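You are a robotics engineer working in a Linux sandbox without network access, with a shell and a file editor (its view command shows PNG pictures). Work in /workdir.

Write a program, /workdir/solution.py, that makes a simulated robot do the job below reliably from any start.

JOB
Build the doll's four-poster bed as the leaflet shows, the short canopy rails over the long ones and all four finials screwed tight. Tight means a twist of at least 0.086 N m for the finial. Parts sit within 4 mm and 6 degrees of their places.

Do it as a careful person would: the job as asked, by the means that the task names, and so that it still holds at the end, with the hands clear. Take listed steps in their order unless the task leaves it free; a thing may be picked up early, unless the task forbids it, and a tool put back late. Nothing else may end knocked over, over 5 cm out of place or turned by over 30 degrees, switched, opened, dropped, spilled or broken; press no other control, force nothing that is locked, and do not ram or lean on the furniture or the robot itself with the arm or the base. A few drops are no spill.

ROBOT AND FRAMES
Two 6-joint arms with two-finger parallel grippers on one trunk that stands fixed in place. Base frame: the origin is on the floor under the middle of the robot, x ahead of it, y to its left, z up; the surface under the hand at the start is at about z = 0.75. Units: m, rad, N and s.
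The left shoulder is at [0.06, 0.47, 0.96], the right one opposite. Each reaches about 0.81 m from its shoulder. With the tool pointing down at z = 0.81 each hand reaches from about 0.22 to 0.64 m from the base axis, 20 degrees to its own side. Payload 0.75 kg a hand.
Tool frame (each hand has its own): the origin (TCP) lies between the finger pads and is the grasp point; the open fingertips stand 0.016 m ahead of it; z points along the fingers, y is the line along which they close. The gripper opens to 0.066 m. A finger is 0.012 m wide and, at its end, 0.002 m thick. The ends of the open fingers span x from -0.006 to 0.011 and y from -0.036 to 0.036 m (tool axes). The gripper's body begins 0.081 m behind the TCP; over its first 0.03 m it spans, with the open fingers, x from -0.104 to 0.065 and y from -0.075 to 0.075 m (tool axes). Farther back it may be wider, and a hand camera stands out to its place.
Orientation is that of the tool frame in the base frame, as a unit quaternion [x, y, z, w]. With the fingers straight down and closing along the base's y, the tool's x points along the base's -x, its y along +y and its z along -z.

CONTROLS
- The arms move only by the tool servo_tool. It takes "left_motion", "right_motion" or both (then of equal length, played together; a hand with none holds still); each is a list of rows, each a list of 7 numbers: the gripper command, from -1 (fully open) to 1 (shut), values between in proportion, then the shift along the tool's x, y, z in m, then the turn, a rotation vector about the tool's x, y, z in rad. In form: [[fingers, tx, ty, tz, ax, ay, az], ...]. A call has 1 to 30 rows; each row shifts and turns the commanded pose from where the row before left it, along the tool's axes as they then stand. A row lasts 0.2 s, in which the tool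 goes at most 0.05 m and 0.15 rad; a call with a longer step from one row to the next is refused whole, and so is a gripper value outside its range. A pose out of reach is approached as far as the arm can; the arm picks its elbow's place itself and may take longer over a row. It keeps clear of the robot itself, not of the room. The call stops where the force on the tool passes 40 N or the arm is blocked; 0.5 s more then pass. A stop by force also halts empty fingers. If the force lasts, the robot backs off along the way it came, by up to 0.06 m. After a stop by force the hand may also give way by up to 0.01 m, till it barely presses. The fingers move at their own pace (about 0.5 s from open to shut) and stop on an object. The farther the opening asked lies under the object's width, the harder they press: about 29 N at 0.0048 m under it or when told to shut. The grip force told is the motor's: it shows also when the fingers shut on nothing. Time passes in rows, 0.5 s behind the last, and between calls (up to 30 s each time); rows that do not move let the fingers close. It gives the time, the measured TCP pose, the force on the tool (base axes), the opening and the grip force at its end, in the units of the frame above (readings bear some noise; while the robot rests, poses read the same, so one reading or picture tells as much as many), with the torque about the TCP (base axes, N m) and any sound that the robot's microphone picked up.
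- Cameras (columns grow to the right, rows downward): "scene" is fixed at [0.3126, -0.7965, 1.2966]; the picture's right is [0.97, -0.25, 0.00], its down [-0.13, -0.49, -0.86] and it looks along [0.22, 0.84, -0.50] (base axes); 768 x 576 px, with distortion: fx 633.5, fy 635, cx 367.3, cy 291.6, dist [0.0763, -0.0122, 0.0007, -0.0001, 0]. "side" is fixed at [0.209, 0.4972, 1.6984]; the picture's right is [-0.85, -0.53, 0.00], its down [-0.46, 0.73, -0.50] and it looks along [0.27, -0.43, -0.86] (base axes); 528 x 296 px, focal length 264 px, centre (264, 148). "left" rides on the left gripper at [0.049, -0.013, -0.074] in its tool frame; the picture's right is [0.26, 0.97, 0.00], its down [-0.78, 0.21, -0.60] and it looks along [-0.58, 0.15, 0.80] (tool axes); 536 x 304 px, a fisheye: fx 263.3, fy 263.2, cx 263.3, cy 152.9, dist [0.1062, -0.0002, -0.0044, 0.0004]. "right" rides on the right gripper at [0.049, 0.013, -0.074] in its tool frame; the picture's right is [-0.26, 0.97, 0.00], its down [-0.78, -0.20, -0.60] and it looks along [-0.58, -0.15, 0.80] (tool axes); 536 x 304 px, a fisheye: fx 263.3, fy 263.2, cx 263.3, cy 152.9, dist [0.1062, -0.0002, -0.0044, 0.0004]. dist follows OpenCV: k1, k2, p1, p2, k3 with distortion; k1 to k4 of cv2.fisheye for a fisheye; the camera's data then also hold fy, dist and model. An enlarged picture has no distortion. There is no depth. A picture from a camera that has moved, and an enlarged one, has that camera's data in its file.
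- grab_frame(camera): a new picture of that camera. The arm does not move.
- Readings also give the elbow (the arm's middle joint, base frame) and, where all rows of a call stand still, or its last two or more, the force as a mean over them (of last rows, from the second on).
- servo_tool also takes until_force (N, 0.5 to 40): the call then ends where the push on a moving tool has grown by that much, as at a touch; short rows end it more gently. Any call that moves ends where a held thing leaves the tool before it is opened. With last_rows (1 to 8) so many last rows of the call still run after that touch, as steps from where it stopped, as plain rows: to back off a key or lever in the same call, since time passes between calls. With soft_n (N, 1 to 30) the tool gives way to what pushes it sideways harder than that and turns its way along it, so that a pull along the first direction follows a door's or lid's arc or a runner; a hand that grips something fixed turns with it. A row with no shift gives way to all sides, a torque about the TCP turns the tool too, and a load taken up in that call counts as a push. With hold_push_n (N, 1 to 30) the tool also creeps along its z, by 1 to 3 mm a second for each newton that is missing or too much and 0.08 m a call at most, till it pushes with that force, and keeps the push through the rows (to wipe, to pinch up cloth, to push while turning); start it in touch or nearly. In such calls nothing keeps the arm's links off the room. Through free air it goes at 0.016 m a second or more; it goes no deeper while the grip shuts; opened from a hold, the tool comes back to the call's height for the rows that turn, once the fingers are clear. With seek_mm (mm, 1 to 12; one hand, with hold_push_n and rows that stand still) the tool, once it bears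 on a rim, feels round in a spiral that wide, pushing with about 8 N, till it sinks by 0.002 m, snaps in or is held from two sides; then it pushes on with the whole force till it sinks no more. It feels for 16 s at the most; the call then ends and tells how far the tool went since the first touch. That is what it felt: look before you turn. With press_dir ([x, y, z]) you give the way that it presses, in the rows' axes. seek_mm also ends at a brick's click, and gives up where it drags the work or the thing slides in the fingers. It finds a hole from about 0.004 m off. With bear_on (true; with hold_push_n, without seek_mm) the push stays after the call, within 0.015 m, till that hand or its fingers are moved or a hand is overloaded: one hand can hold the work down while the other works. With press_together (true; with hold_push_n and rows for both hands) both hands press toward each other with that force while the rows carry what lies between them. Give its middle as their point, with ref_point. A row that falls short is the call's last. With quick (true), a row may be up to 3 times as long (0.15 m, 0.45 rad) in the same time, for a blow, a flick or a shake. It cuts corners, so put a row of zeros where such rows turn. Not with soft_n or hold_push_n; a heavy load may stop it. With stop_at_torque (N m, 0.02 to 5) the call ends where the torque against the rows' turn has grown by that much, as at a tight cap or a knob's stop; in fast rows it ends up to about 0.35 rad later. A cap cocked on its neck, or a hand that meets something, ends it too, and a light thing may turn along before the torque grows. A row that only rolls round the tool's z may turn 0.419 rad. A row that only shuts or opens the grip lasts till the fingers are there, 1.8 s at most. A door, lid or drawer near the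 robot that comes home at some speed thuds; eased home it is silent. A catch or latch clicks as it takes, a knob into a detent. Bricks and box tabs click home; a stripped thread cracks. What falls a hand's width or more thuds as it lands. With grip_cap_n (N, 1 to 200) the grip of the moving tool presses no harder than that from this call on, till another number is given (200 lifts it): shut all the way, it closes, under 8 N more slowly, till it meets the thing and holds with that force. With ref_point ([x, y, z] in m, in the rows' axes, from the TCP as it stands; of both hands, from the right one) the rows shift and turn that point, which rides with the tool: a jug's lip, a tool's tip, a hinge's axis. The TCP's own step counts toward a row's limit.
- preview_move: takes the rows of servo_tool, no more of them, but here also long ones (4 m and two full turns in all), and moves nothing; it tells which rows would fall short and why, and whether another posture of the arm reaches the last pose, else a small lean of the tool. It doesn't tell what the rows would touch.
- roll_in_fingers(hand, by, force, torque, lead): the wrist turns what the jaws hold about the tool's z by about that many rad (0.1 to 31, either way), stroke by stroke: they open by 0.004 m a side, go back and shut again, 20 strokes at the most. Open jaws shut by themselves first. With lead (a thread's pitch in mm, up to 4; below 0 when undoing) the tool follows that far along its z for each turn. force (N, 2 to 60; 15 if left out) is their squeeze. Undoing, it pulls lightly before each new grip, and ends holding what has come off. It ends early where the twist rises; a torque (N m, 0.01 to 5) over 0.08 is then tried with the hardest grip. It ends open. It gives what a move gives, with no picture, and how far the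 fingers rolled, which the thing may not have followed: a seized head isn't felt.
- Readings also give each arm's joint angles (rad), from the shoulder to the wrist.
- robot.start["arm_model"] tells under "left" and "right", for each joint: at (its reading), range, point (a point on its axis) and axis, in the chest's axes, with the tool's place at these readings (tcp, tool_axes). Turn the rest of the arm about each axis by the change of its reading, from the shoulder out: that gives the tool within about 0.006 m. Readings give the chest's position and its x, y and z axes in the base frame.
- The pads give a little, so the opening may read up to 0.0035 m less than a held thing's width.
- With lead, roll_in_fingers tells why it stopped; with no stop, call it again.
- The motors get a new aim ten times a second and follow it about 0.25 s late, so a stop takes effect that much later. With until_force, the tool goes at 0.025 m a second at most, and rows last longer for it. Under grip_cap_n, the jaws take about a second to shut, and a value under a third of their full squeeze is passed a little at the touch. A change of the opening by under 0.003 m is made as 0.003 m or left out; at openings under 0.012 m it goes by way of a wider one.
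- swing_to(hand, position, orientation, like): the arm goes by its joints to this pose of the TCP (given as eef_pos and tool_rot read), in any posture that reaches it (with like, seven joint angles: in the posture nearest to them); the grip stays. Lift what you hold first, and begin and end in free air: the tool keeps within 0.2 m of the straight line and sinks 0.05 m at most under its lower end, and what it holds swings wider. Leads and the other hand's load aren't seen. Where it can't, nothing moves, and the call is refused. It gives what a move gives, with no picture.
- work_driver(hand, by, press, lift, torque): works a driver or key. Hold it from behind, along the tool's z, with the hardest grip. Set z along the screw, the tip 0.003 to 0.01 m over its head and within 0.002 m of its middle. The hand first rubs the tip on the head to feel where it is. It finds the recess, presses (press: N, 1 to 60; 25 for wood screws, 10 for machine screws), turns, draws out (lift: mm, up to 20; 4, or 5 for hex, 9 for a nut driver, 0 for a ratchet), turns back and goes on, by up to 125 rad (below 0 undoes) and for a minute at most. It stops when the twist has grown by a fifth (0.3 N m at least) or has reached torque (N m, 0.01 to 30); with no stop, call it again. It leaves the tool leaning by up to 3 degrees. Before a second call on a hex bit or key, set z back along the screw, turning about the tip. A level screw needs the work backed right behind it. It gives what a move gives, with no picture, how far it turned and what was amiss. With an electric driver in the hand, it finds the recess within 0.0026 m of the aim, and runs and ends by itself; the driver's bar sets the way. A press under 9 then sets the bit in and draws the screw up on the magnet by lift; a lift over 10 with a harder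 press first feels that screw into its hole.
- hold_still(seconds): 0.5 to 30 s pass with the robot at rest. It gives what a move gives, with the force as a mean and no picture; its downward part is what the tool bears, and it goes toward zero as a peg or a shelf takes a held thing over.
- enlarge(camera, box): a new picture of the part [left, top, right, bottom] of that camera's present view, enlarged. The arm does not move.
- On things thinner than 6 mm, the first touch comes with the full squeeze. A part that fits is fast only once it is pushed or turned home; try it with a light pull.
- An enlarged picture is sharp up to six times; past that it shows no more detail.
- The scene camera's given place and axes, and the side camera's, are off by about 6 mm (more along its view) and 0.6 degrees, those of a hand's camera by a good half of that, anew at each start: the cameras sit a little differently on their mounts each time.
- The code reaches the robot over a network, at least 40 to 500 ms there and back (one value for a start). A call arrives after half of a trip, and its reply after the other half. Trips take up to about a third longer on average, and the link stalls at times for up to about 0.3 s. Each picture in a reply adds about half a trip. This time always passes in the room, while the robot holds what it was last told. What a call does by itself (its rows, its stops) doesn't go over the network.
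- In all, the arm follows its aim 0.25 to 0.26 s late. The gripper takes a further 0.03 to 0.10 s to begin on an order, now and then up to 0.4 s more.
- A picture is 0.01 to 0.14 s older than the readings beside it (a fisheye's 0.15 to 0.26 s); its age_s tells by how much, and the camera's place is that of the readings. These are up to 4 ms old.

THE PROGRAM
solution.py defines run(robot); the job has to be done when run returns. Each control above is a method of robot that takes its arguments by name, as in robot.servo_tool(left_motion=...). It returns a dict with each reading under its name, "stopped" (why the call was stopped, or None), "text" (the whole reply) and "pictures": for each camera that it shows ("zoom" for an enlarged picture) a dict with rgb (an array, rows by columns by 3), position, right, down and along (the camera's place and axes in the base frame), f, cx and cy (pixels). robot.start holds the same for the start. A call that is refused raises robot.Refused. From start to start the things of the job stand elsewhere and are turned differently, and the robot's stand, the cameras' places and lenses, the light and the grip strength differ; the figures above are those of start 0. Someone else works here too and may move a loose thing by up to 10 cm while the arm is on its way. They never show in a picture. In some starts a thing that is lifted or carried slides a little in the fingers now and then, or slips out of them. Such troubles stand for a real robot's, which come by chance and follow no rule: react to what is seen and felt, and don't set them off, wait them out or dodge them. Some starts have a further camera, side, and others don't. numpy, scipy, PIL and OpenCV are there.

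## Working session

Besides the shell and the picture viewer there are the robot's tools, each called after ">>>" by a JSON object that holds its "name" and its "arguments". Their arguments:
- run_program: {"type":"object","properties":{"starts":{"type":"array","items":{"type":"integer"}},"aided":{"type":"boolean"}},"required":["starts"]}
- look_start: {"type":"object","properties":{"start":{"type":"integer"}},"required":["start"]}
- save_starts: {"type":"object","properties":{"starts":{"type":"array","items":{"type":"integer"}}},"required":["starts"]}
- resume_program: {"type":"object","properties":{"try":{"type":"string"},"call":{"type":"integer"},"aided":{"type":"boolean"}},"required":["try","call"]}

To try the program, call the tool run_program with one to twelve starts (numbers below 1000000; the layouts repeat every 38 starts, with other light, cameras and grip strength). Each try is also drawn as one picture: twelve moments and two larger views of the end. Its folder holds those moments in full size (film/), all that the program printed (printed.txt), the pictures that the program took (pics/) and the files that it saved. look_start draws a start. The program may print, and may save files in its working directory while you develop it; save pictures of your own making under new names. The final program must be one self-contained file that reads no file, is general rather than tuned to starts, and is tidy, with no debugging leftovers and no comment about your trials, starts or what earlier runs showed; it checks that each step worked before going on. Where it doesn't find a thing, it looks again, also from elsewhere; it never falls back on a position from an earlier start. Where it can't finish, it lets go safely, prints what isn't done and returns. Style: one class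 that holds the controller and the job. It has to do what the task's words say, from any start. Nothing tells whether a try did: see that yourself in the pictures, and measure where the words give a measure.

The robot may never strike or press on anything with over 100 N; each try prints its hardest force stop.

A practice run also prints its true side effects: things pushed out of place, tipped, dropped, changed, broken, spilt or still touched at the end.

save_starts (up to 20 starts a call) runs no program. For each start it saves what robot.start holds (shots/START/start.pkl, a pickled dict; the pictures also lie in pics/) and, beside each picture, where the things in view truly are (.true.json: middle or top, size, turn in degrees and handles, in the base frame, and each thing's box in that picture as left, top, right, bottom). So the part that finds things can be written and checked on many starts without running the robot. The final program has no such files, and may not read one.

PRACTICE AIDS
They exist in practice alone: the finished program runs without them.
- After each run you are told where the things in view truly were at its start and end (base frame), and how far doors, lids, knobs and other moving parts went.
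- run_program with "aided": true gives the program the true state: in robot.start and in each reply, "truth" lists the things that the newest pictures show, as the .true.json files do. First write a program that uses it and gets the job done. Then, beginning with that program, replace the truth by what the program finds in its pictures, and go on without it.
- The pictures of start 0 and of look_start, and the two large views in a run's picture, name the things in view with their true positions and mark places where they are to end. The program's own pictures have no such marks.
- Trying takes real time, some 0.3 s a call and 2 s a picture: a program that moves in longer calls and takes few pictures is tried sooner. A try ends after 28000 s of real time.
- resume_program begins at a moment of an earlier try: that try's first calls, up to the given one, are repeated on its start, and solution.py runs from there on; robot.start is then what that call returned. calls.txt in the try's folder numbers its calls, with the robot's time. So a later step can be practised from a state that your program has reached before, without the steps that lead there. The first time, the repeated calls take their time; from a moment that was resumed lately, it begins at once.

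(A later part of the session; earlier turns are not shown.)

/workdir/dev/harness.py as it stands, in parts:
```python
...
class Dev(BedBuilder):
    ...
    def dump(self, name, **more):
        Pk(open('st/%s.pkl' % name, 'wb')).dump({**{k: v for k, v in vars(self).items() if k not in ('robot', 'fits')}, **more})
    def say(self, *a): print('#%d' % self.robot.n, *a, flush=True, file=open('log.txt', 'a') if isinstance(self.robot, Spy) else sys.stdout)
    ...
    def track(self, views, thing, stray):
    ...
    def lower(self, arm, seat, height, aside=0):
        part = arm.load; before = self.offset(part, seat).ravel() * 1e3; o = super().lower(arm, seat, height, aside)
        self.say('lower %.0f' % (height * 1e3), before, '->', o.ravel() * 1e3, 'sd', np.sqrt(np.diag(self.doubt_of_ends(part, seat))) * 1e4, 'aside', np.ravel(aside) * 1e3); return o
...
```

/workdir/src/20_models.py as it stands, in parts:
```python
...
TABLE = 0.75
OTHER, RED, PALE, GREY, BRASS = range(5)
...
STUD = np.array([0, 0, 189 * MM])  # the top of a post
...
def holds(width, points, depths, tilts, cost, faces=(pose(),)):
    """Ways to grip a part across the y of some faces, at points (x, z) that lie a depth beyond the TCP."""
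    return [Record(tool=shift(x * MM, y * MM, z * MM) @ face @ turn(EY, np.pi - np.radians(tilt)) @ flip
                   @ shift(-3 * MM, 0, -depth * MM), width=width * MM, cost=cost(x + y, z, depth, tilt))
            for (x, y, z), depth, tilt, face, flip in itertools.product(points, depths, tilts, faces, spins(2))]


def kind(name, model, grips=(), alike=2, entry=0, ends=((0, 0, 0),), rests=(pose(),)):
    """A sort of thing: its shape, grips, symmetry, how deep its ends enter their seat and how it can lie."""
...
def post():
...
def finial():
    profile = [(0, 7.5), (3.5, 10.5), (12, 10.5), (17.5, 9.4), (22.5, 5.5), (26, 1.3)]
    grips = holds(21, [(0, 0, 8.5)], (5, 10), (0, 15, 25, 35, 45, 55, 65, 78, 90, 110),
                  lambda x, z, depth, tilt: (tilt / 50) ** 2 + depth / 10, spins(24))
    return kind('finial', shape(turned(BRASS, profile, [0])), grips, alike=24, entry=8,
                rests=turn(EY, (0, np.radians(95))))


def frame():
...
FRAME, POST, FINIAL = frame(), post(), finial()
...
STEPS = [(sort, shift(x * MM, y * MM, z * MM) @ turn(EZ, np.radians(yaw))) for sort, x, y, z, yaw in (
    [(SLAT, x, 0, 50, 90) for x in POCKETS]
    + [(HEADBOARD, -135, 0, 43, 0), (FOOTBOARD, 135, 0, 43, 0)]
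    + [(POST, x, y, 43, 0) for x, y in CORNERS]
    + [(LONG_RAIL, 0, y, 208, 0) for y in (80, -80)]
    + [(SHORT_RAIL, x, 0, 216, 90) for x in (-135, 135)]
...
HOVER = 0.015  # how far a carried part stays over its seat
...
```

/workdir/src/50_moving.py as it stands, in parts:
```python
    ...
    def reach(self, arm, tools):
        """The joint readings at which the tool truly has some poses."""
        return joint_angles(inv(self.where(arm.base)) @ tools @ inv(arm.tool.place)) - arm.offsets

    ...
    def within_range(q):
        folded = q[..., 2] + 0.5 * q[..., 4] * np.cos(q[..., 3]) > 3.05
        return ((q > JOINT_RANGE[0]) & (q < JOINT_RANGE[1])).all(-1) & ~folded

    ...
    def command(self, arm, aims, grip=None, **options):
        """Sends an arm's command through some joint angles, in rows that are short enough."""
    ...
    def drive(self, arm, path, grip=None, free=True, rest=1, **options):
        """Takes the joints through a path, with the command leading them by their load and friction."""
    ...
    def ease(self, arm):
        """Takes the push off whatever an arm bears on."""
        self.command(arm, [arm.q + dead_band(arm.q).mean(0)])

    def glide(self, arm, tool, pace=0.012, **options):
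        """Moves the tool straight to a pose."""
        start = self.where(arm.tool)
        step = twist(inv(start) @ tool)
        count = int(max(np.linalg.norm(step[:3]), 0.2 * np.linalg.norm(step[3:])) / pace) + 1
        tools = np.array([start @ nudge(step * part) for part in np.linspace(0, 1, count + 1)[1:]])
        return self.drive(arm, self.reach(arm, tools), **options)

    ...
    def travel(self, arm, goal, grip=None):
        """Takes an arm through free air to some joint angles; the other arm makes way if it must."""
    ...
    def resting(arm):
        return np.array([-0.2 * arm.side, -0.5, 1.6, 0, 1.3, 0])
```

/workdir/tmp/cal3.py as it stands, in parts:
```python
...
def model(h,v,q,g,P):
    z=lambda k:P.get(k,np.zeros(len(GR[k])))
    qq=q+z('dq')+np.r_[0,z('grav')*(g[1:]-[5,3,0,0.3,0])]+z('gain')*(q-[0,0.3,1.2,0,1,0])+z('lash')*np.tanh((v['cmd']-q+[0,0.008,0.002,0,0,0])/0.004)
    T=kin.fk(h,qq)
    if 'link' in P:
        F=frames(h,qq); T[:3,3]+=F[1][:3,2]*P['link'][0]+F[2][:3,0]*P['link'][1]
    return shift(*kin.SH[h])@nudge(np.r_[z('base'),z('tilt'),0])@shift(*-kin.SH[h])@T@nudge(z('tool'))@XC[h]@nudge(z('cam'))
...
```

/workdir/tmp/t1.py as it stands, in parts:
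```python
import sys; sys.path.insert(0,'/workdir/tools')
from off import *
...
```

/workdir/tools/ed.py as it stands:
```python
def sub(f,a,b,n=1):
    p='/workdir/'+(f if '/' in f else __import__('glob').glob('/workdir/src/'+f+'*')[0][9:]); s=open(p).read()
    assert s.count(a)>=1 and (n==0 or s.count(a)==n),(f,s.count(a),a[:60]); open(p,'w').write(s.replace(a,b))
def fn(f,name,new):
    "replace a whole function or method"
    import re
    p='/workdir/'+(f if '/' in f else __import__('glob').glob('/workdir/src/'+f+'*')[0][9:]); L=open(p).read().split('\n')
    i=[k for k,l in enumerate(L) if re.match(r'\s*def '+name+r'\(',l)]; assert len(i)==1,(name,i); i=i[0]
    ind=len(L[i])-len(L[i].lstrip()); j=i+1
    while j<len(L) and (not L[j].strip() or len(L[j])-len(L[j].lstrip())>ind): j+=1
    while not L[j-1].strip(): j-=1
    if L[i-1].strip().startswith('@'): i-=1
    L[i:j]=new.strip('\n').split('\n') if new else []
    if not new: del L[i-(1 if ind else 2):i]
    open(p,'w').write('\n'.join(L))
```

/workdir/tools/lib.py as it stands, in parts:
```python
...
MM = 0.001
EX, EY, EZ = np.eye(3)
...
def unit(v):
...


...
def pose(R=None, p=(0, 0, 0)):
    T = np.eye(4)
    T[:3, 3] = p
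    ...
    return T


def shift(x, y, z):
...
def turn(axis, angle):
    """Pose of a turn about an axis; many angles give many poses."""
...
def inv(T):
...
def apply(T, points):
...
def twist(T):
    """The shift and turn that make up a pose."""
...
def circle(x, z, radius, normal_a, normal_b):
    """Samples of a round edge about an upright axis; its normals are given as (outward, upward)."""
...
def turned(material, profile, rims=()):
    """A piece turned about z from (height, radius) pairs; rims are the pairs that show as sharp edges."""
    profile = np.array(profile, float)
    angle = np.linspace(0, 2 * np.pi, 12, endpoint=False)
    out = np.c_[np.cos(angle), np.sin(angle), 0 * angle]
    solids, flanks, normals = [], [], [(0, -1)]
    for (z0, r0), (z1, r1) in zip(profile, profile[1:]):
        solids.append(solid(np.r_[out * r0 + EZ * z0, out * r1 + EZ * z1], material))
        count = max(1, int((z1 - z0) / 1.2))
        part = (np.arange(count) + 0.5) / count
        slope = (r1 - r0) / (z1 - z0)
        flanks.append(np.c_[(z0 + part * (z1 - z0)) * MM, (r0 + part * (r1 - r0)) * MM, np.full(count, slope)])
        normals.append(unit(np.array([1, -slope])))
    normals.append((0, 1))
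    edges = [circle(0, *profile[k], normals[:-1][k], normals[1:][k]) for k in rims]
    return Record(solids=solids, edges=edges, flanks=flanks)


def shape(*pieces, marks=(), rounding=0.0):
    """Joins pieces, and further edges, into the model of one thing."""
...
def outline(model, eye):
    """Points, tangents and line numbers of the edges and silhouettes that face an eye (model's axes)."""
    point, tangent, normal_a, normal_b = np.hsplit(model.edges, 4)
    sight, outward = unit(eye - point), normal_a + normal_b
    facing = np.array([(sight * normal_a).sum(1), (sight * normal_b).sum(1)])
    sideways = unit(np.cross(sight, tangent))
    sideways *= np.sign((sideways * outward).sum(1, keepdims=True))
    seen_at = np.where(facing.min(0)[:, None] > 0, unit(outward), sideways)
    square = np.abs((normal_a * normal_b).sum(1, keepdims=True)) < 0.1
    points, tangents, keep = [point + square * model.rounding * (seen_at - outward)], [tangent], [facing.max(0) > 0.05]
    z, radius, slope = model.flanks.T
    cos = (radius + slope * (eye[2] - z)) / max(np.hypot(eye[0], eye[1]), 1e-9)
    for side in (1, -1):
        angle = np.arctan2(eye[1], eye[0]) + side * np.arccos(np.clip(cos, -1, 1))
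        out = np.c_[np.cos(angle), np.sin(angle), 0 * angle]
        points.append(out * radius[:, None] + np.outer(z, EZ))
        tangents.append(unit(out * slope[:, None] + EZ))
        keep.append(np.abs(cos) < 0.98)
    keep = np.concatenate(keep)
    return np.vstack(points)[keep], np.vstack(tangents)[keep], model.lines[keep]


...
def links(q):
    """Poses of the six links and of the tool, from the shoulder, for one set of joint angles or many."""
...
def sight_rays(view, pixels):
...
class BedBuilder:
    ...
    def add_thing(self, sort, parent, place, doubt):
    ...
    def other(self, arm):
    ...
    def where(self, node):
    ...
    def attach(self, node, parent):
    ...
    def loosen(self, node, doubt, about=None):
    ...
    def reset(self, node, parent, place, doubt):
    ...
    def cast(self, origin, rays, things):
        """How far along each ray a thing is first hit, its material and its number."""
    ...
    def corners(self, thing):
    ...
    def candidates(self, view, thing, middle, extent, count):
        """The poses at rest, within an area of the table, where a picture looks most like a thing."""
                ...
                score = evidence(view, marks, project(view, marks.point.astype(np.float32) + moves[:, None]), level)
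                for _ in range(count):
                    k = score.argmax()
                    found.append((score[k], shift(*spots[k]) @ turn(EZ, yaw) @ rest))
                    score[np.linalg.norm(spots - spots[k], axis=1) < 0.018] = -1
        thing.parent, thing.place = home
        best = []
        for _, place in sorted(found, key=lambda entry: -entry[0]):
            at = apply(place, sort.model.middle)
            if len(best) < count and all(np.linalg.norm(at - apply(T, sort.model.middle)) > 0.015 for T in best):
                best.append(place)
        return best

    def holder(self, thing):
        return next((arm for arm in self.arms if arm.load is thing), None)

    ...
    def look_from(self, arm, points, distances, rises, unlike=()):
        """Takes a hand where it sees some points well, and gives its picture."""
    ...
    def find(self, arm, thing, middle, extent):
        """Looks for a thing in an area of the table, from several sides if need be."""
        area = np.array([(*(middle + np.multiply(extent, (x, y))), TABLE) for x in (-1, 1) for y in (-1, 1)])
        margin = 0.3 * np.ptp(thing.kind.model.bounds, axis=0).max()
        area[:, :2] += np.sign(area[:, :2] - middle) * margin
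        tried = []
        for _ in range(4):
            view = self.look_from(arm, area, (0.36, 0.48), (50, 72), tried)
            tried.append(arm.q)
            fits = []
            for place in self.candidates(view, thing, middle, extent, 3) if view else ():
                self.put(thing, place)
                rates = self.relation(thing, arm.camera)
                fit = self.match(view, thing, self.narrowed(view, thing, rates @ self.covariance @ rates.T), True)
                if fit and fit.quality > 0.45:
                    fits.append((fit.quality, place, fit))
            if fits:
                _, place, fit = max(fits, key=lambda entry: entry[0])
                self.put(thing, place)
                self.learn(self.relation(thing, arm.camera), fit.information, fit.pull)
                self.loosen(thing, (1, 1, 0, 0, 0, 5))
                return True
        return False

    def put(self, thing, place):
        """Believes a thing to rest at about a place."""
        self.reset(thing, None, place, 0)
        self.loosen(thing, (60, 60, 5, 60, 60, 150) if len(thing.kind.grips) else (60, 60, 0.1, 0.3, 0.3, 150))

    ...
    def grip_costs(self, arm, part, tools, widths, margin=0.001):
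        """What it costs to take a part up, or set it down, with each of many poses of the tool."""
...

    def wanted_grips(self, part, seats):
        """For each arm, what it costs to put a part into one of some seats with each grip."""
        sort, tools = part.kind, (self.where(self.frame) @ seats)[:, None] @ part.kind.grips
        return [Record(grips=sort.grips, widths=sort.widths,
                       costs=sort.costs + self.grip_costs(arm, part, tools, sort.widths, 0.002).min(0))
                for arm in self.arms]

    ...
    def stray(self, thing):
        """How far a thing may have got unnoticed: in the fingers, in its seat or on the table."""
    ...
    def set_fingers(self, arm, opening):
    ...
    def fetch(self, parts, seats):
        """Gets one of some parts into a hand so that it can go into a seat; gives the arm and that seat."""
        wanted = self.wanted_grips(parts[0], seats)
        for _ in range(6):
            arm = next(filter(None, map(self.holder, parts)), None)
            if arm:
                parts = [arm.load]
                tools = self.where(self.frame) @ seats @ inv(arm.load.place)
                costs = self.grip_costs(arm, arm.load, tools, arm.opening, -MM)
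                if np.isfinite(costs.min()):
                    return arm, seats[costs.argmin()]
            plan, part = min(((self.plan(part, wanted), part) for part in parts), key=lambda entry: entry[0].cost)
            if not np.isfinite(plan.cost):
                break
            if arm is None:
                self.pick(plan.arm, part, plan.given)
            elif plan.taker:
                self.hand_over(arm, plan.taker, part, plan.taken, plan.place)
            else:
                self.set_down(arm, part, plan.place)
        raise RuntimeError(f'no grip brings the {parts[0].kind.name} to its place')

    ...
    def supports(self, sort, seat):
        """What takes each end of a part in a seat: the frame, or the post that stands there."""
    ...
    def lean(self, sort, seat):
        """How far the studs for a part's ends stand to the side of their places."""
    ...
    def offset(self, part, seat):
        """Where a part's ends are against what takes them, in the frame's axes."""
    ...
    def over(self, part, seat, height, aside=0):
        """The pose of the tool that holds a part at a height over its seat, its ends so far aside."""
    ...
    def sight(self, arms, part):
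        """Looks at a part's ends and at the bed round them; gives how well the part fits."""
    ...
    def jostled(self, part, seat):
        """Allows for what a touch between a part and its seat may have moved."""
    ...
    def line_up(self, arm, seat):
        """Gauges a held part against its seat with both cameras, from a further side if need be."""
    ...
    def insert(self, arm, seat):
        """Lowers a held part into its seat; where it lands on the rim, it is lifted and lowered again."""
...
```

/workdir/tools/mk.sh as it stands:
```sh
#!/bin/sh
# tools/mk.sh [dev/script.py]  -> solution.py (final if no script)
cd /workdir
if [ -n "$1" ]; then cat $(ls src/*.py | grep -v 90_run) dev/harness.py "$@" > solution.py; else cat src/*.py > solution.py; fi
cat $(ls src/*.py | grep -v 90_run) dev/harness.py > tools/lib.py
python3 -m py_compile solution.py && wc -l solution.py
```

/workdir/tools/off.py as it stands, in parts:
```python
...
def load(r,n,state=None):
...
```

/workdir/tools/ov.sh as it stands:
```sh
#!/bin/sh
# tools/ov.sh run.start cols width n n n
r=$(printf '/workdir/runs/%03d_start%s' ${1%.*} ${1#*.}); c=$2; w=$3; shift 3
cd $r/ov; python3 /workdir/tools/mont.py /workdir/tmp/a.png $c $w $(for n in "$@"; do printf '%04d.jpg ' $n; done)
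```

View /workdir/tmp/a.png

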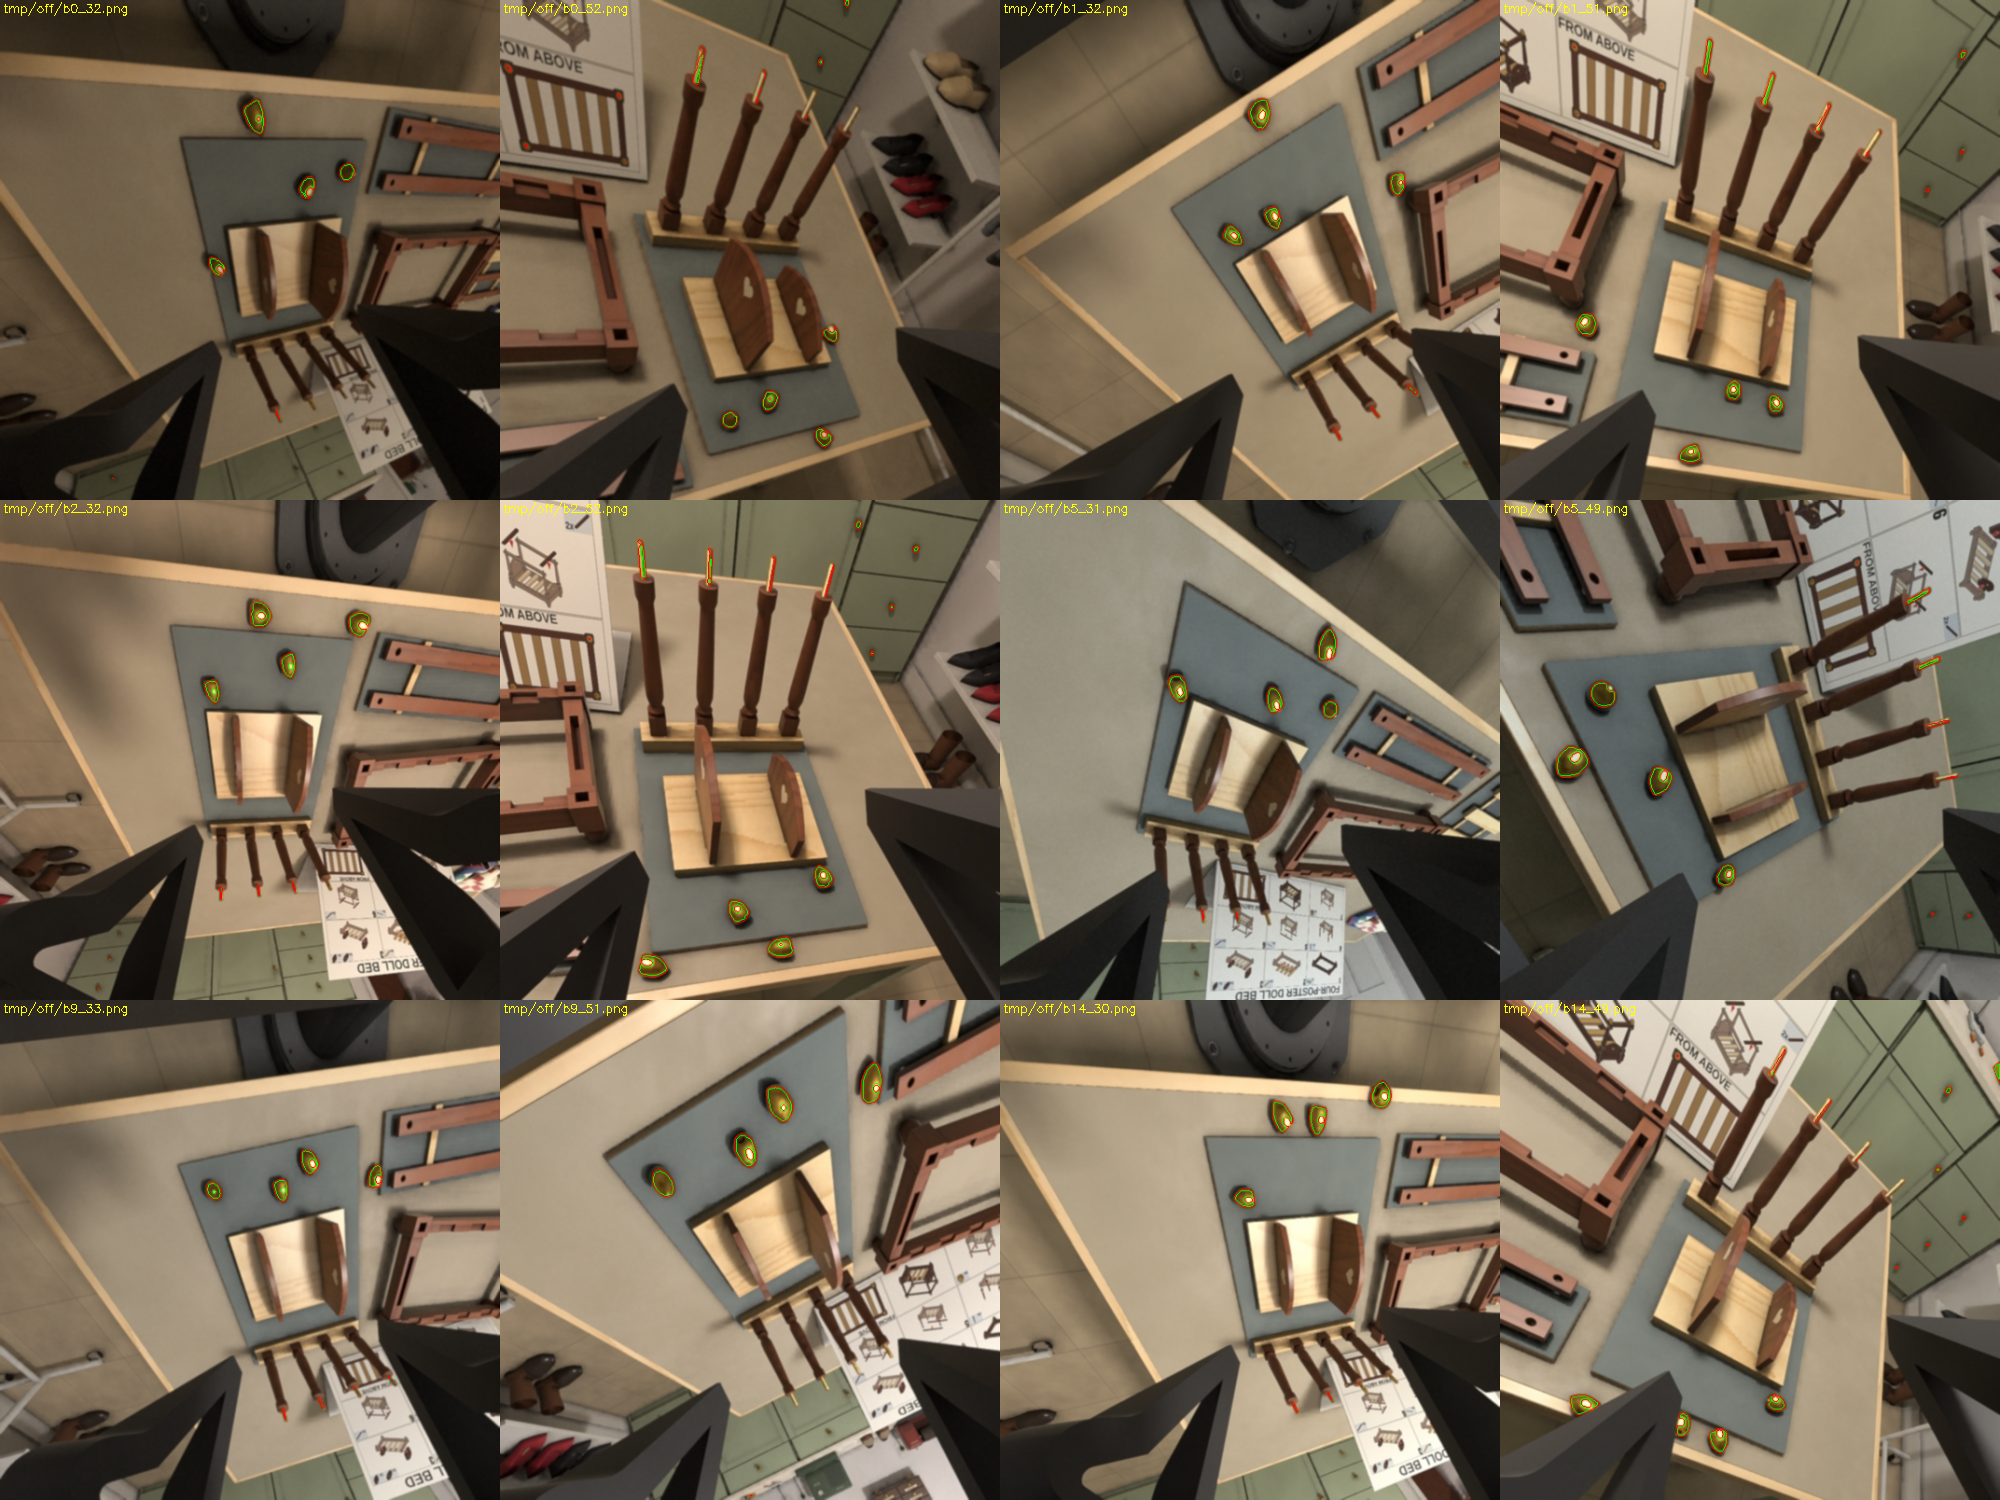

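```bash
cd /workdir && cat > tmp/e3.py <<'EOF'
import sys; sys.path.insert(0,'/workdir/tools')
from ed import *
sub('40','''            at = apply(place, sort.model.middle)
            if len(best) < count and all(np.linalg.norm(at - apply(T, sort.model.middle)) > 0.015 for T in best):
                best.append(place)
''','''            if len(best) < count and all(np.abs(apply(place - T, sort.model.corners)).max() > 0.007 + 0.15 * radius for T in best):
                best.append(place)
''')
sub('40','''    def holder(self''','''    def glints(self, view):
        """Places on the table where a picture shows brass of a finial's size that belongs to no known thing."""
        tone, eye = cv2.GaussianBlur(view.tones[..., 1], (0, 0), 1.2), self.eye(view)
        brass = (tone > np.median(tone[::4, ::4][view.arm_depth > 1]) + 0.2).astype(np.uint8)
        for patch in cv2.findContours(brass, cv2.RETR_EXTERNAL, cv2.CHAIN_APPROX_SIMPLE)[0]:
            cv2.fillConvexPoly(brass, cv2.convexHull(patch), 1)
        thickness = cv2.distanceTransform(brass, cv2.DIST_L2, 5)
        known = [apply(self.where(thing), thing.kind.model.bounds[1] * EZ - 0.012 * EZ)
                 for thing in self.things if thing.kind is POST or thing.kind is FINIAL]
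        spots = []
        for _ in range(20):
            _, radius, _, pixel = cv2.minMaxLoc(thickness)
            cv2.circle(thickness, pixel, int(1.7 * radius), 0, -1)
            ray = unit(eye[:3, :3] @ sight_rays(view, np.array([pixel]))[0])
            away = (TABLE + 0.016 - eye[2, 3]) / min(ray[2], -0.01)
            if (away < 0.75 and 0.0045 < radius * away * (ray @ eye[:3, 2]) / view.f < 0.02
                    and self.cast(eye[:3, 3], ray[None], self.keep_outs)[0] > away
                    and np.linalg.norm(np.cross(known + spots - eye[:3, 3], ray), axis=1).min() > 0.015):
                spots.append(eye[:3, 3] + away * ray)
        return spots

    def holder(self''')
sub('60',"view = self.look_from(arm, area, (0.36, 0.48), (50, 72), tried)","view = self.look_from(arm, area, np.array([0.36, 0.48]) * min(1, 0.4 + 5 * max(extent)), (50, 75), tried)")
sub('60',"self.candidates(view, thing, middle, extent, 3)","self.candidates(view, thing, middle, extent, 5)")
sub('60','''    def put(self''','''    def lose(self, thing):
        """Takes a thing out of what is believed to be on the table."""
        self.reset(thing, None, pose(), 0)

    def is_lost(self, thing):
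        return self.where(thing)[2, 3] < TABLE / 2

    def find_finials(self, arm, middle):
        """Looks round a place on the table for the finials whose places are not known."""
        area, tried = np.array([(*middle + (x, y), TABLE) for x in (-0.2, 0.2) for y in (-0.2, 0.2)]), []
        for _ in range(5):
            lost = [thing for thing in self.things if thing.kind is FINIAL and self.is_lost(thing)]
            view = lost and self.look_from(arm, area, (0.32, 0.46), (55, 85), tried)
            tried.append(arm.q)
            for spot in self.glints(view) if view else ():
                if lost and self.find(self.arms[int(spot[1] < 0)], lost[-1], spot[:2], (0.012, 0.012)):
                    lost.pop()

    def put(self''')
sub('60','''                return True
        return False''','''                return True
            self.lose(thing)
        return False''')
EOF
python3 tmp/e3.py && cat > dev/fin1.py <<'EOF'
def run(robot):
    import json
    cfg = json.load(open('/workdir/dev/cfg.json'))
    d = Dev(robot, '/workdir/runs/012_start%s/st/end.pkl' % os.getcwd().split('start')[-1].split('_')[0])
    try:
        for a in d.arms: d.travel(a, d.resting(a))
        F = [d.add_thing(FINIAL, None, pose(), 0) for _ in range(4)]
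        d.find_finials(d.arms[1], apply(d.where(d.trays[2]), (0, -0.08, 0))[:2])
        for f in F:
            d.say('finial', f.number, apply(f.place, f.kind.model.middle) * 1e3, f.place[:3, 2] * 100)
            if not d.is_lost(f):
                v = d.look_from(d.arms[1], d.corners(f), (0.15, 0.2), (30, 60), [d.arms[1].q]); d.track([v], f, d.stray(f))
                d.say('finial', f.number, apply(f.place, f.kind.model.middle) * 1e3, f.place[:3, 2] * 100)
    except Exception: traceback.print_exc(file=sys.stdout)
    d.dump('end')
EOF
tools/mk.sh dev/fin1.py; tail -2 runs/012_start0/calls.txt | cut -c1-200
```

```text
1636 solution.py
653 1122.8 s enlarge
654 1123.1 s enlarge
```

>>> {"name": "resume_program", "arguments": {"try": "012_start0", "call": 654, "aided": true}}

```text
start 0: the program ran to its end; ended at 1213 s after 29 calls; force stops 0; side effects: none; picture: runs/013_start0/film.png
truly, at the start (base frame, m): doll bed frame middle [0.512, 0.051, 0.78], turned -94.0 degrees; bed slat middle [0.326, 0.361, 0.771], turned -94.0 degrees; bed slat middle [0.384, 0.357, 0.771], turned -94.0 degrees; bed slat middle [0.442, 0.353, 0.771], turned -94.0 degrees; bed slat middle [0.5, 0.349, 0.771], turned -94.0 degrees; doll bed headboard middle [0.45, -0.21, 0.811], turned -90.0 degrees; doll bed footboard middle [0.45, -0.3, 0.793], turned -90.0 degrees; bedpost middle [0.585, -0.171, 0.853], turned -90.0 degrees; bedpost middle [0.585, -0.227, 0.853], turned -90.0 degrees; bedpost middle [0.585, -0.283, 0.853], turned -90.0 degrees; bedpost middle [0.585, -0.339, 0.853], turned -90.0 degrees; long canopy rail middle [0.305, 0.044, 0.77], turned -94.0 degrees; short canopy rail middle [0.556, 0.345, 0.77], turned -94.0 degrees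; long canopy rail middle [0.356, 0.04, 0.77], turned -94.0 degrees; short canopy rail middle [0.61, 0.341, 0.77], turned -94.0 degrees; finial middle [0.335, -0.171, 0.771], turned -90.0 degrees
truly, at the end (base frame, m): doll bed frame middle [0.517, 0.049, 0.78], turned -94.0 degrees; bed slat middle [0.515, 0.02, 0.805], turned 176.0 degrees; bed slat middle [0.524, 0.135, 0.805], turned -4.0 degrees; bed slat middle [0.519, 0.078, 0.805], turned -4.0 degrees; bed slat middle [0.511, -0.038, 0.805], turned -4.0 degrees; doll bed headboard middle [0.528, 0.183, 0.845], turned 86.0 degrees; doll bed footboard middle [0.507, -0.086, 0.827], turned -94.0 degrees; bedpost middle [0.428, -0.079, 0.888], turned -3.0 degrees; bedpost middle [0.587, -0.091, 0.888], turned -94.0 degrees; bedpost middle [0.448, 0.189, 0.888], turned -94.0 degrees; bedpost middle [0.607, 0.177, 0.888], turned -4.0 degrees; long canopy rail middle [0.438, 0.055, 0.962], turned -94.0 degrees; short canopy rail middle [0.527, 0.183, 0.97], turned -4.0 degrees; long canopy rail middle [0.598, 0.043, 0.962], turned -94.0 degrees; short canopy rail middle [0.508, -0.084, 0.97], turned 176.0 degrees; finial middle [0.335, -0.171, 0.771], turned -90.0 degrees
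```

```bash
cd /workdir; cat runs/013_start0/log.txt | cut -c1-170; head -3 runs/013_start0/calls.txt; tail -1 runs/013_start0/calls.txt; tools/ov.sh 13.0 3 640 $(ls runs/013_start0/ov | sed 's/^0*//; s/.jpg//' | head -9)
```

```text
#7    see r finial 31 n67 q0.82 s1.3 [ -1.    0.8  -1.2 -83.5 -51.9  -4.4]
#9    see r finial 30 n52 q1.00 s1.9 [ -0.1   0.1  -1.3 117.3  82.   12.9]
#11    see r finial 29 n51 q0.98 s1.8 [-1.1 -0.8  0.7 27.9 94.7  3.6]
#15    see r finial 28 n26 q1.00 s0.4 [-0.4  0.9 -0.7 11.8 -3.6 -6.2]
#15 finial 28 [ 328.5 -172.9  770.2] [ -0.4  -1.2 100. ]
#18    trk finial 28 q0.95 r18:23/0.95 h1 [-0.6 -0.9  1.   9.6  0.9  0. ]
#18 finial 28 [ 327.9 -173.8  771.2] [ -0.3  -2.2 100. ]
#18 finial 29 [ 419.9 -366.4  769.3] [-89.2 -41.4 -18.1]
#21    trk finial 29 q0.98 r21:50/0.98 h1 [ 1.   0.8 -0.2 -5.4 13.2 -0.4]
#21 finial 29 [ 420.6 -367.   768.3] [-88.8 -41.8 -19.4]
#21 finial 30 [ 339.8 -230.   768.9] [-73.4  65.8 -16.9]
#25    trk finial 30 q0.89 r25:49/0.89 h1 [-0.3  0.4  0.8  3.3 35.   0.2]
#25 finial 30 [ 338.9 -229.7  769. ] [-72.7  65.6 -20.3]
#25 finial 31 [ 281.8 -293.2  761.4] [90.2 43.1 -3.5]
#29    trk finial 31 q0.99 r29:49/0.99 h1 [  0.9  -0.5   0.4 -10.4 -16.6  -0.7]
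#29 finial 31 [ 282.4 -293.5  760.4] [89.7 44.1 -1.8]
1 2.9 s servo_tool
2 6.0 s servo_tool
3 8.9 s servo_tool
683 1212.9 s enlarge
```

View /workdir/tmp/a.png

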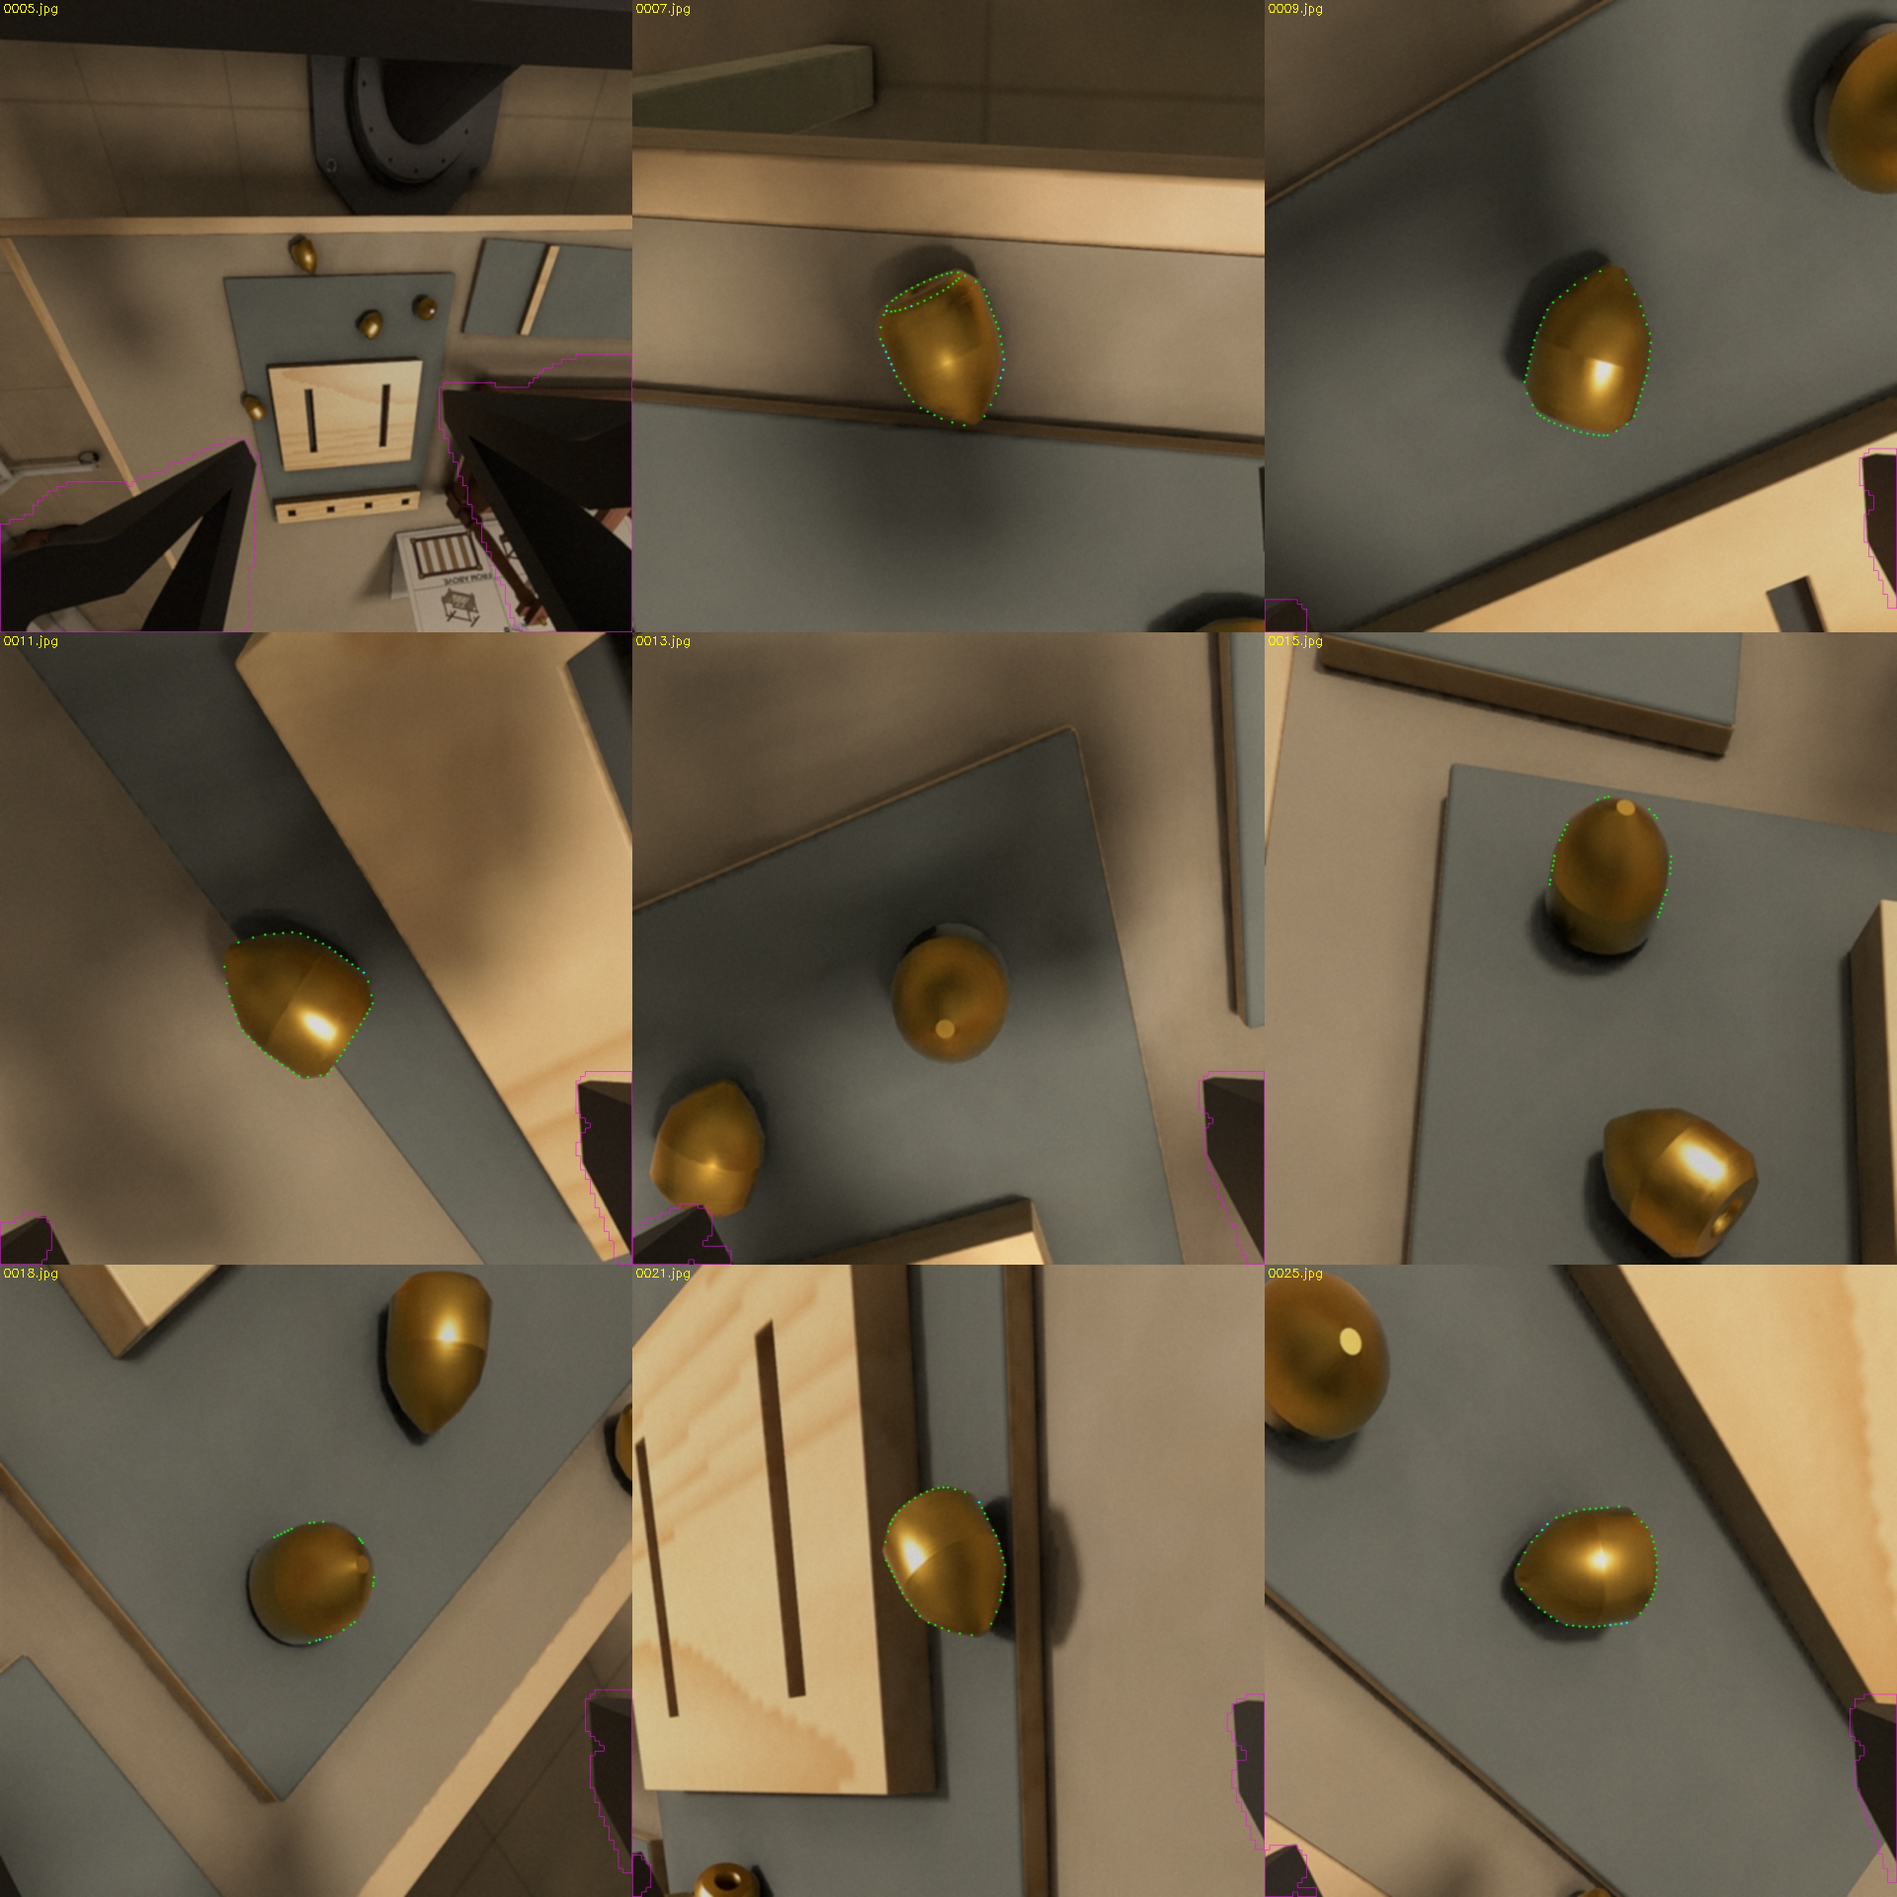

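```bash
cd /workdir && cat > tmp/e4.py <<'EOF'
import sys; sys.path.insert(0,'/workdir/tools')
from ed import *
sub('10','''    square = np.abs((normal_a * normal_b).sum(1, keepdims=True)) < 0.1
    points, tangents, keep = [point + square * model.rounding * (seen_at - outward)], [tangent], [facing.max(0) > 0.05]
''','''    flatness = (normal_a * normal_b).sum(1)
    points, tangents = [point + (np.abs(flatness[:, None]) < 0.1) * model.rounding * (seen_at - outward)], [tangent]
    keep = [np.where((flatness > 0.7) & (flatness < 0.999), facing.prod(0) < 0, facing.max(0) > 0.05)]
''')
sub('10',"rims are the pairs that show as sharp edges.","rims are the pairs that show as edges.")
sub('20',"shape(turned(BRASS, profile, [0])), grips, alike=24, entry=8,\n                rests","model, grips, alike=24, entry=8, rests")
sub('20',"    grips = holds(21, [(0, 0, 8.5)]","    model = shape(turned(BRASS, profile, range(5)), marks=[circle(0, 26, 1.3, (0, 1), (0, 1))])\n    grips = holds(21, [(0, 0, 9.5)]")
fn('70','wanted_grips','''
    def seat_costs(self, arm, part, seats, grips, widths, margin):
        """What it costs to put a part into each of some seats with each grip; a finial needs room to be turned."""
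        costs = self.grip_costs(arm, part, (self.where(self.frame) @ seats)[:, None] @ grips, widths, margin)
        if part.kind is FINIAL:
            sweep = np.cumprod([np.isfinite(np.roll(costs, k, 0)) for k in range(len(seats))], 0).sum(0)
            costs = np.where(sweep > 3, costs + 30 / (sweep + 1), np.inf)
        return costs

    def wanted_grips(self, part, seats):
        """For each arm, what it costs to put a part into one of some seats with each grip."""
        sort = part.kind
        return [Record(grips=sort.grips, widths=sort.widths,
                       costs=sort.costs + self.seat_costs(arm, part, seats, sort.grips, sort.widths, 0.002).min(0))
                for arm in self.arms]
''')
sub('75','''                tools = self.where(self.frame) @ seats @ inv(arm.load.place)
                costs = self.grip_costs(arm, arm.load, tools, arm.opening, -MM)
''','''                costs = self.seat_costs(arm, arm.load, seats, inv(arm.load.place), arm.opening, -MM)
''')
EOF
python3 tmp/e4.py && cat > dev/fin2.py <<'EOF'
def run(robot):
    d = Dev(robot, '/workdir/runs/012_start%s/st/end.pkl' % os.getcwd().split('start')[-1].split('_')[0])
    try:
        for a in d.arms: d.travel(a, d.resting(a))
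        F = [d.add_thing(FINIAL, None, pose(), 0) for _ in range(4)]
        d.find_finials(d.arms[1], apply(d.where(d.trays[2]), (0, -0.08, 0))[:2])
        arm, seat = d.fetch(F, STEPS[17][1] @ FINIAL.alike); part = arm.load; helper = d.other(arm)
        def tq(r): return 'tz %.3f open %.1f gf %.1f lead %s' % (np.array(r[arm.name + '_ft_torque']) @ links(arm.q)[-1][:3, 2], arm.opening * 1e3, r[arm.name + '_grip_force'], (arm.aim - arm.q) * 1e3), np.array(r[arm.name + '_contact_force']), np.array(r[arm.name + '_ft_torque']) * 100
        d.travel(arm, d.reach(arm, d.over(part, seat, 0.008 + HOVER))); d.say('q', arm.q * 100)
        d.jostled(part, seat); d.sight([arm], part); d.line_up(arm, seat); drift = 0
        for k in range(12):
            d.glide(arm, d.over(part, seat, 0.013), pace=0.003)
            o = d.lower(arm, seat, 0.001, -drift)
            if k >= 4 and np.linalg.norm(o[0, :2]) < 0.8: break
            drift = 0.8 * drift + 0.35 * np.clip(o, -0.004, 0.004) * (1, 1, 0)
            d.glide(arm, d.over(part, seat, 0.02), pace=0.004)
        def stroke(angle, grip, down=0, **k):
            start = d.where(arm.tool); post, = d.supports(FINIAL, seat); axis = shift(*apply(d.where(post), STUD))
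            path = d.reach(arm, np.array([shift(0, 0, -down * s) @ axis @ turn(EZ, angle * s) @ inv(axis) @ start for s in np.linspace(0, 1, int(abs(angle) / 0.12) + 2)[1:]]))
            ok = np.cumprod(d.within_range(path) & (np.abs(np.diff(np.r_[[arm.q], path], axis=0)).max(1) < 0.6)).astype(bool)
            r = d.drive(arm, path[ok], grip, free=False, rest=2, **k); d.say('stroke %.2f' % (angle * ok.mean()), *tq(r)); return angle * ok.mean()
        def look(what):
            d.jostled(part, seat); d.loosen(part, (0, 0, 1, 0, 0, 0)); d.sight([helper], part); post, = d.supports(FINIAL, seat)
            d.say(what, d.offset(part, seat) * 1e3, 'tilt', (inv(d.where(d.frame)) @ d.where(part))[:2, 2] * 1e3, 'post', post.place[2, 3] * 1e3, d.lean(FINIAL, seat) * 1e3)
        gone = stroke(-0.8, 0); look('after')
        d.glide(arm, shift(0, 0, 0.005) @ d.where(arm.tool), pace=0.002, free=False); look('lifted')
        d.glide(arm, shift(0, 0, -0.009) @ d.where(arm.tool), pace=0.002, free=False); look('down')
        for k in range(3): gone += stroke(-1.2, 0); look('after')
        d.glide(arm, shift(0, 0, 0.005) @ d.where(arm.tool), pace=0.002, free=False); look('lifted')
        d.glide(arm, shift(0, 0, -0.009) @ d.where(arm.tool), pace=0.002, free=False); look('down')
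        d.ease(arm); arm.load = None; d.attach(part, d.frame); d.set_fingers(arm, 0.035); look('opened'); d.dump('opened')
        for k in range(14):
            gone = stroke(6, 0.035)
            d.command(arm, [arm.aim] * 2, 0, grip_cap_n=6)
            stroke(-6, 0, 0.001); d.set_fingers(arm, 0.035); look('turned')
        for cap in (4, 6, 8, 10, 13, 16, 20, 25, 200):
            stroke(1.2, 0.035)
            d.command(arm, [arm.aim] * 2, 0, grip_cap_n=cap); d.say('cap', cap)
            for k in range(3): stroke(-0.4, 0)
            d.set_fingers(arm, 0.035); look('turned'); d.say('frame', twist(d.frame.place) * 1e3)
    except Exception: traceback.print_exc(file=sys.stdout)
    d.dump('end')
EOF
tools/mk.sh dev/fin2.py
```

```text
1671 solution.py
```

>>> {"name": "resume_program", "arguments": {"try": "012_start0", "call": 654, "aided": true}}

```text
start 0: the program ran to its end; ended at 1225 s after 57 calls; force stops 0; side effects: dollbed finial0 is still touched; picture: runs/014_start0/film.png
truly, at the start (base frame, m): doll bed frame middle [0.512, 0.051, 0.78], turned -94.0 degrees; bed slat middle [0.326, 0.361, 0.771], turned -94.0 degrees; bed slat middle [0.384, 0.357, 0.771], turned -94.0 degrees; bed slat middle [0.442, 0.353, 0.771], turned -94.0 degrees; bed slat middle [0.5, 0.349, 0.771], turned -94.0 degrees; doll bed headboard middle [0.45, -0.21, 0.811], turned -90.0 degrees; doll bed footboard middle [0.45, -0.3, 0.793], turned -90.0 degrees; bedpost middle [0.585, -0.171, 0.853], turned -90.0 degrees; bedpost middle [0.585, -0.227, 0.853], turned -90.0 degrees; bedpost middle [0.585, -0.283, 0.853], turned -90.0 degrees; bedpost middle [0.585, -0.339, 0.853], turned -90.0 degrees; long canopy rail middle [0.305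, 0.044, 0.77], turned -94.0 degrees; short canopy rail middle [0.556, 0.345, 0.77], turned -94.0 degrees; long canopy rail middle [0.356, 0.04, 0.77], turned -94.0 degrees; short canopy rail middle [0.61, 0.341, 0.77], turned -94.0 degrees; finial middle [0.335, -0.171, 0.771], turned -90.0 degrees
truly, at the end (base frame, m): doll bed frame middle [0.5, 0.057, 0.78], turned -102.0 degrees; bed slat middle [0.495, 0.028, 0.805], turned 169.0 degrees; bed slat middle [0.518, 0.141, 0.805], turned -12.0 degrees; bed slat middle [0.506, 0.085, 0.805], turned -12.0 degrees; bed slat middle [0.483, -0.028, 0.805], turned -12.0 degrees; doll bed headboard middle [0.528, 0.188, 0.845], turned 78.0 degrees; doll bed footboard middle [0.473, -0.076, 0.827], turned -102.0 degrees; bedpost middle [0.396, -0.061, 0.89], turned -11.0 degrees; bedpost middle [0.552, -0.092, 0.888], turned -102.0 degrees; bedpost middle [0.449, 0.204, 0.888], turned -102.0 degrees; bedpost middle [0.606, 0.172, 0.887], turned -11.0 degrees; long canopy rail middle [0.423, 0.071, 0.964], turned -101.0 degrees; short canopy rail middle [0.527, 0.188, 0.97], turned -11.0 degrees; long canopy rail middle [0.58, 0.04, 0.962], turned -101.0 degrees; short canopy rail middle [0.476, -0.076, 0.972], turned 169.0 degrees; finial middle [0.398, -0.063, 0.996], turned -100.0 degrees
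  #57 STOPPED stopped in row 7 (right hand): the arm was blocked (hand on the other arm); the commanded pose is now the measured one
Traceback (most recent call last):
  File "solution.py", line 1657, in run
    for k in range(3): gone += stroke(-1.2, 0); look('after')
                               ~~~~~~^^^^^^^^^
  File "solution.py", line 1650, in stroke
    r = d.drive(arm, path[ok], grip, free=False, rest=2, **k); d.say('stroke %.2f' % (angle * ok.mean()), *tq(r)); return angle * ok.mean()
  File "solution.py", line 1016, in drive
    reply = self.command(arm, aims + aims[-1:] * rest, grip, **options)
  File "solution.py", line 1004, in command
    raise RuntimeError(f'the {arm.name} arm fell short: {reply["stopped"] or "out of reach"}')
RuntimeError: the right arm fell short: stopped in row 7 (right hand): the arm was blocked (hand on the other arm); the commanded pose is now the measured one
```

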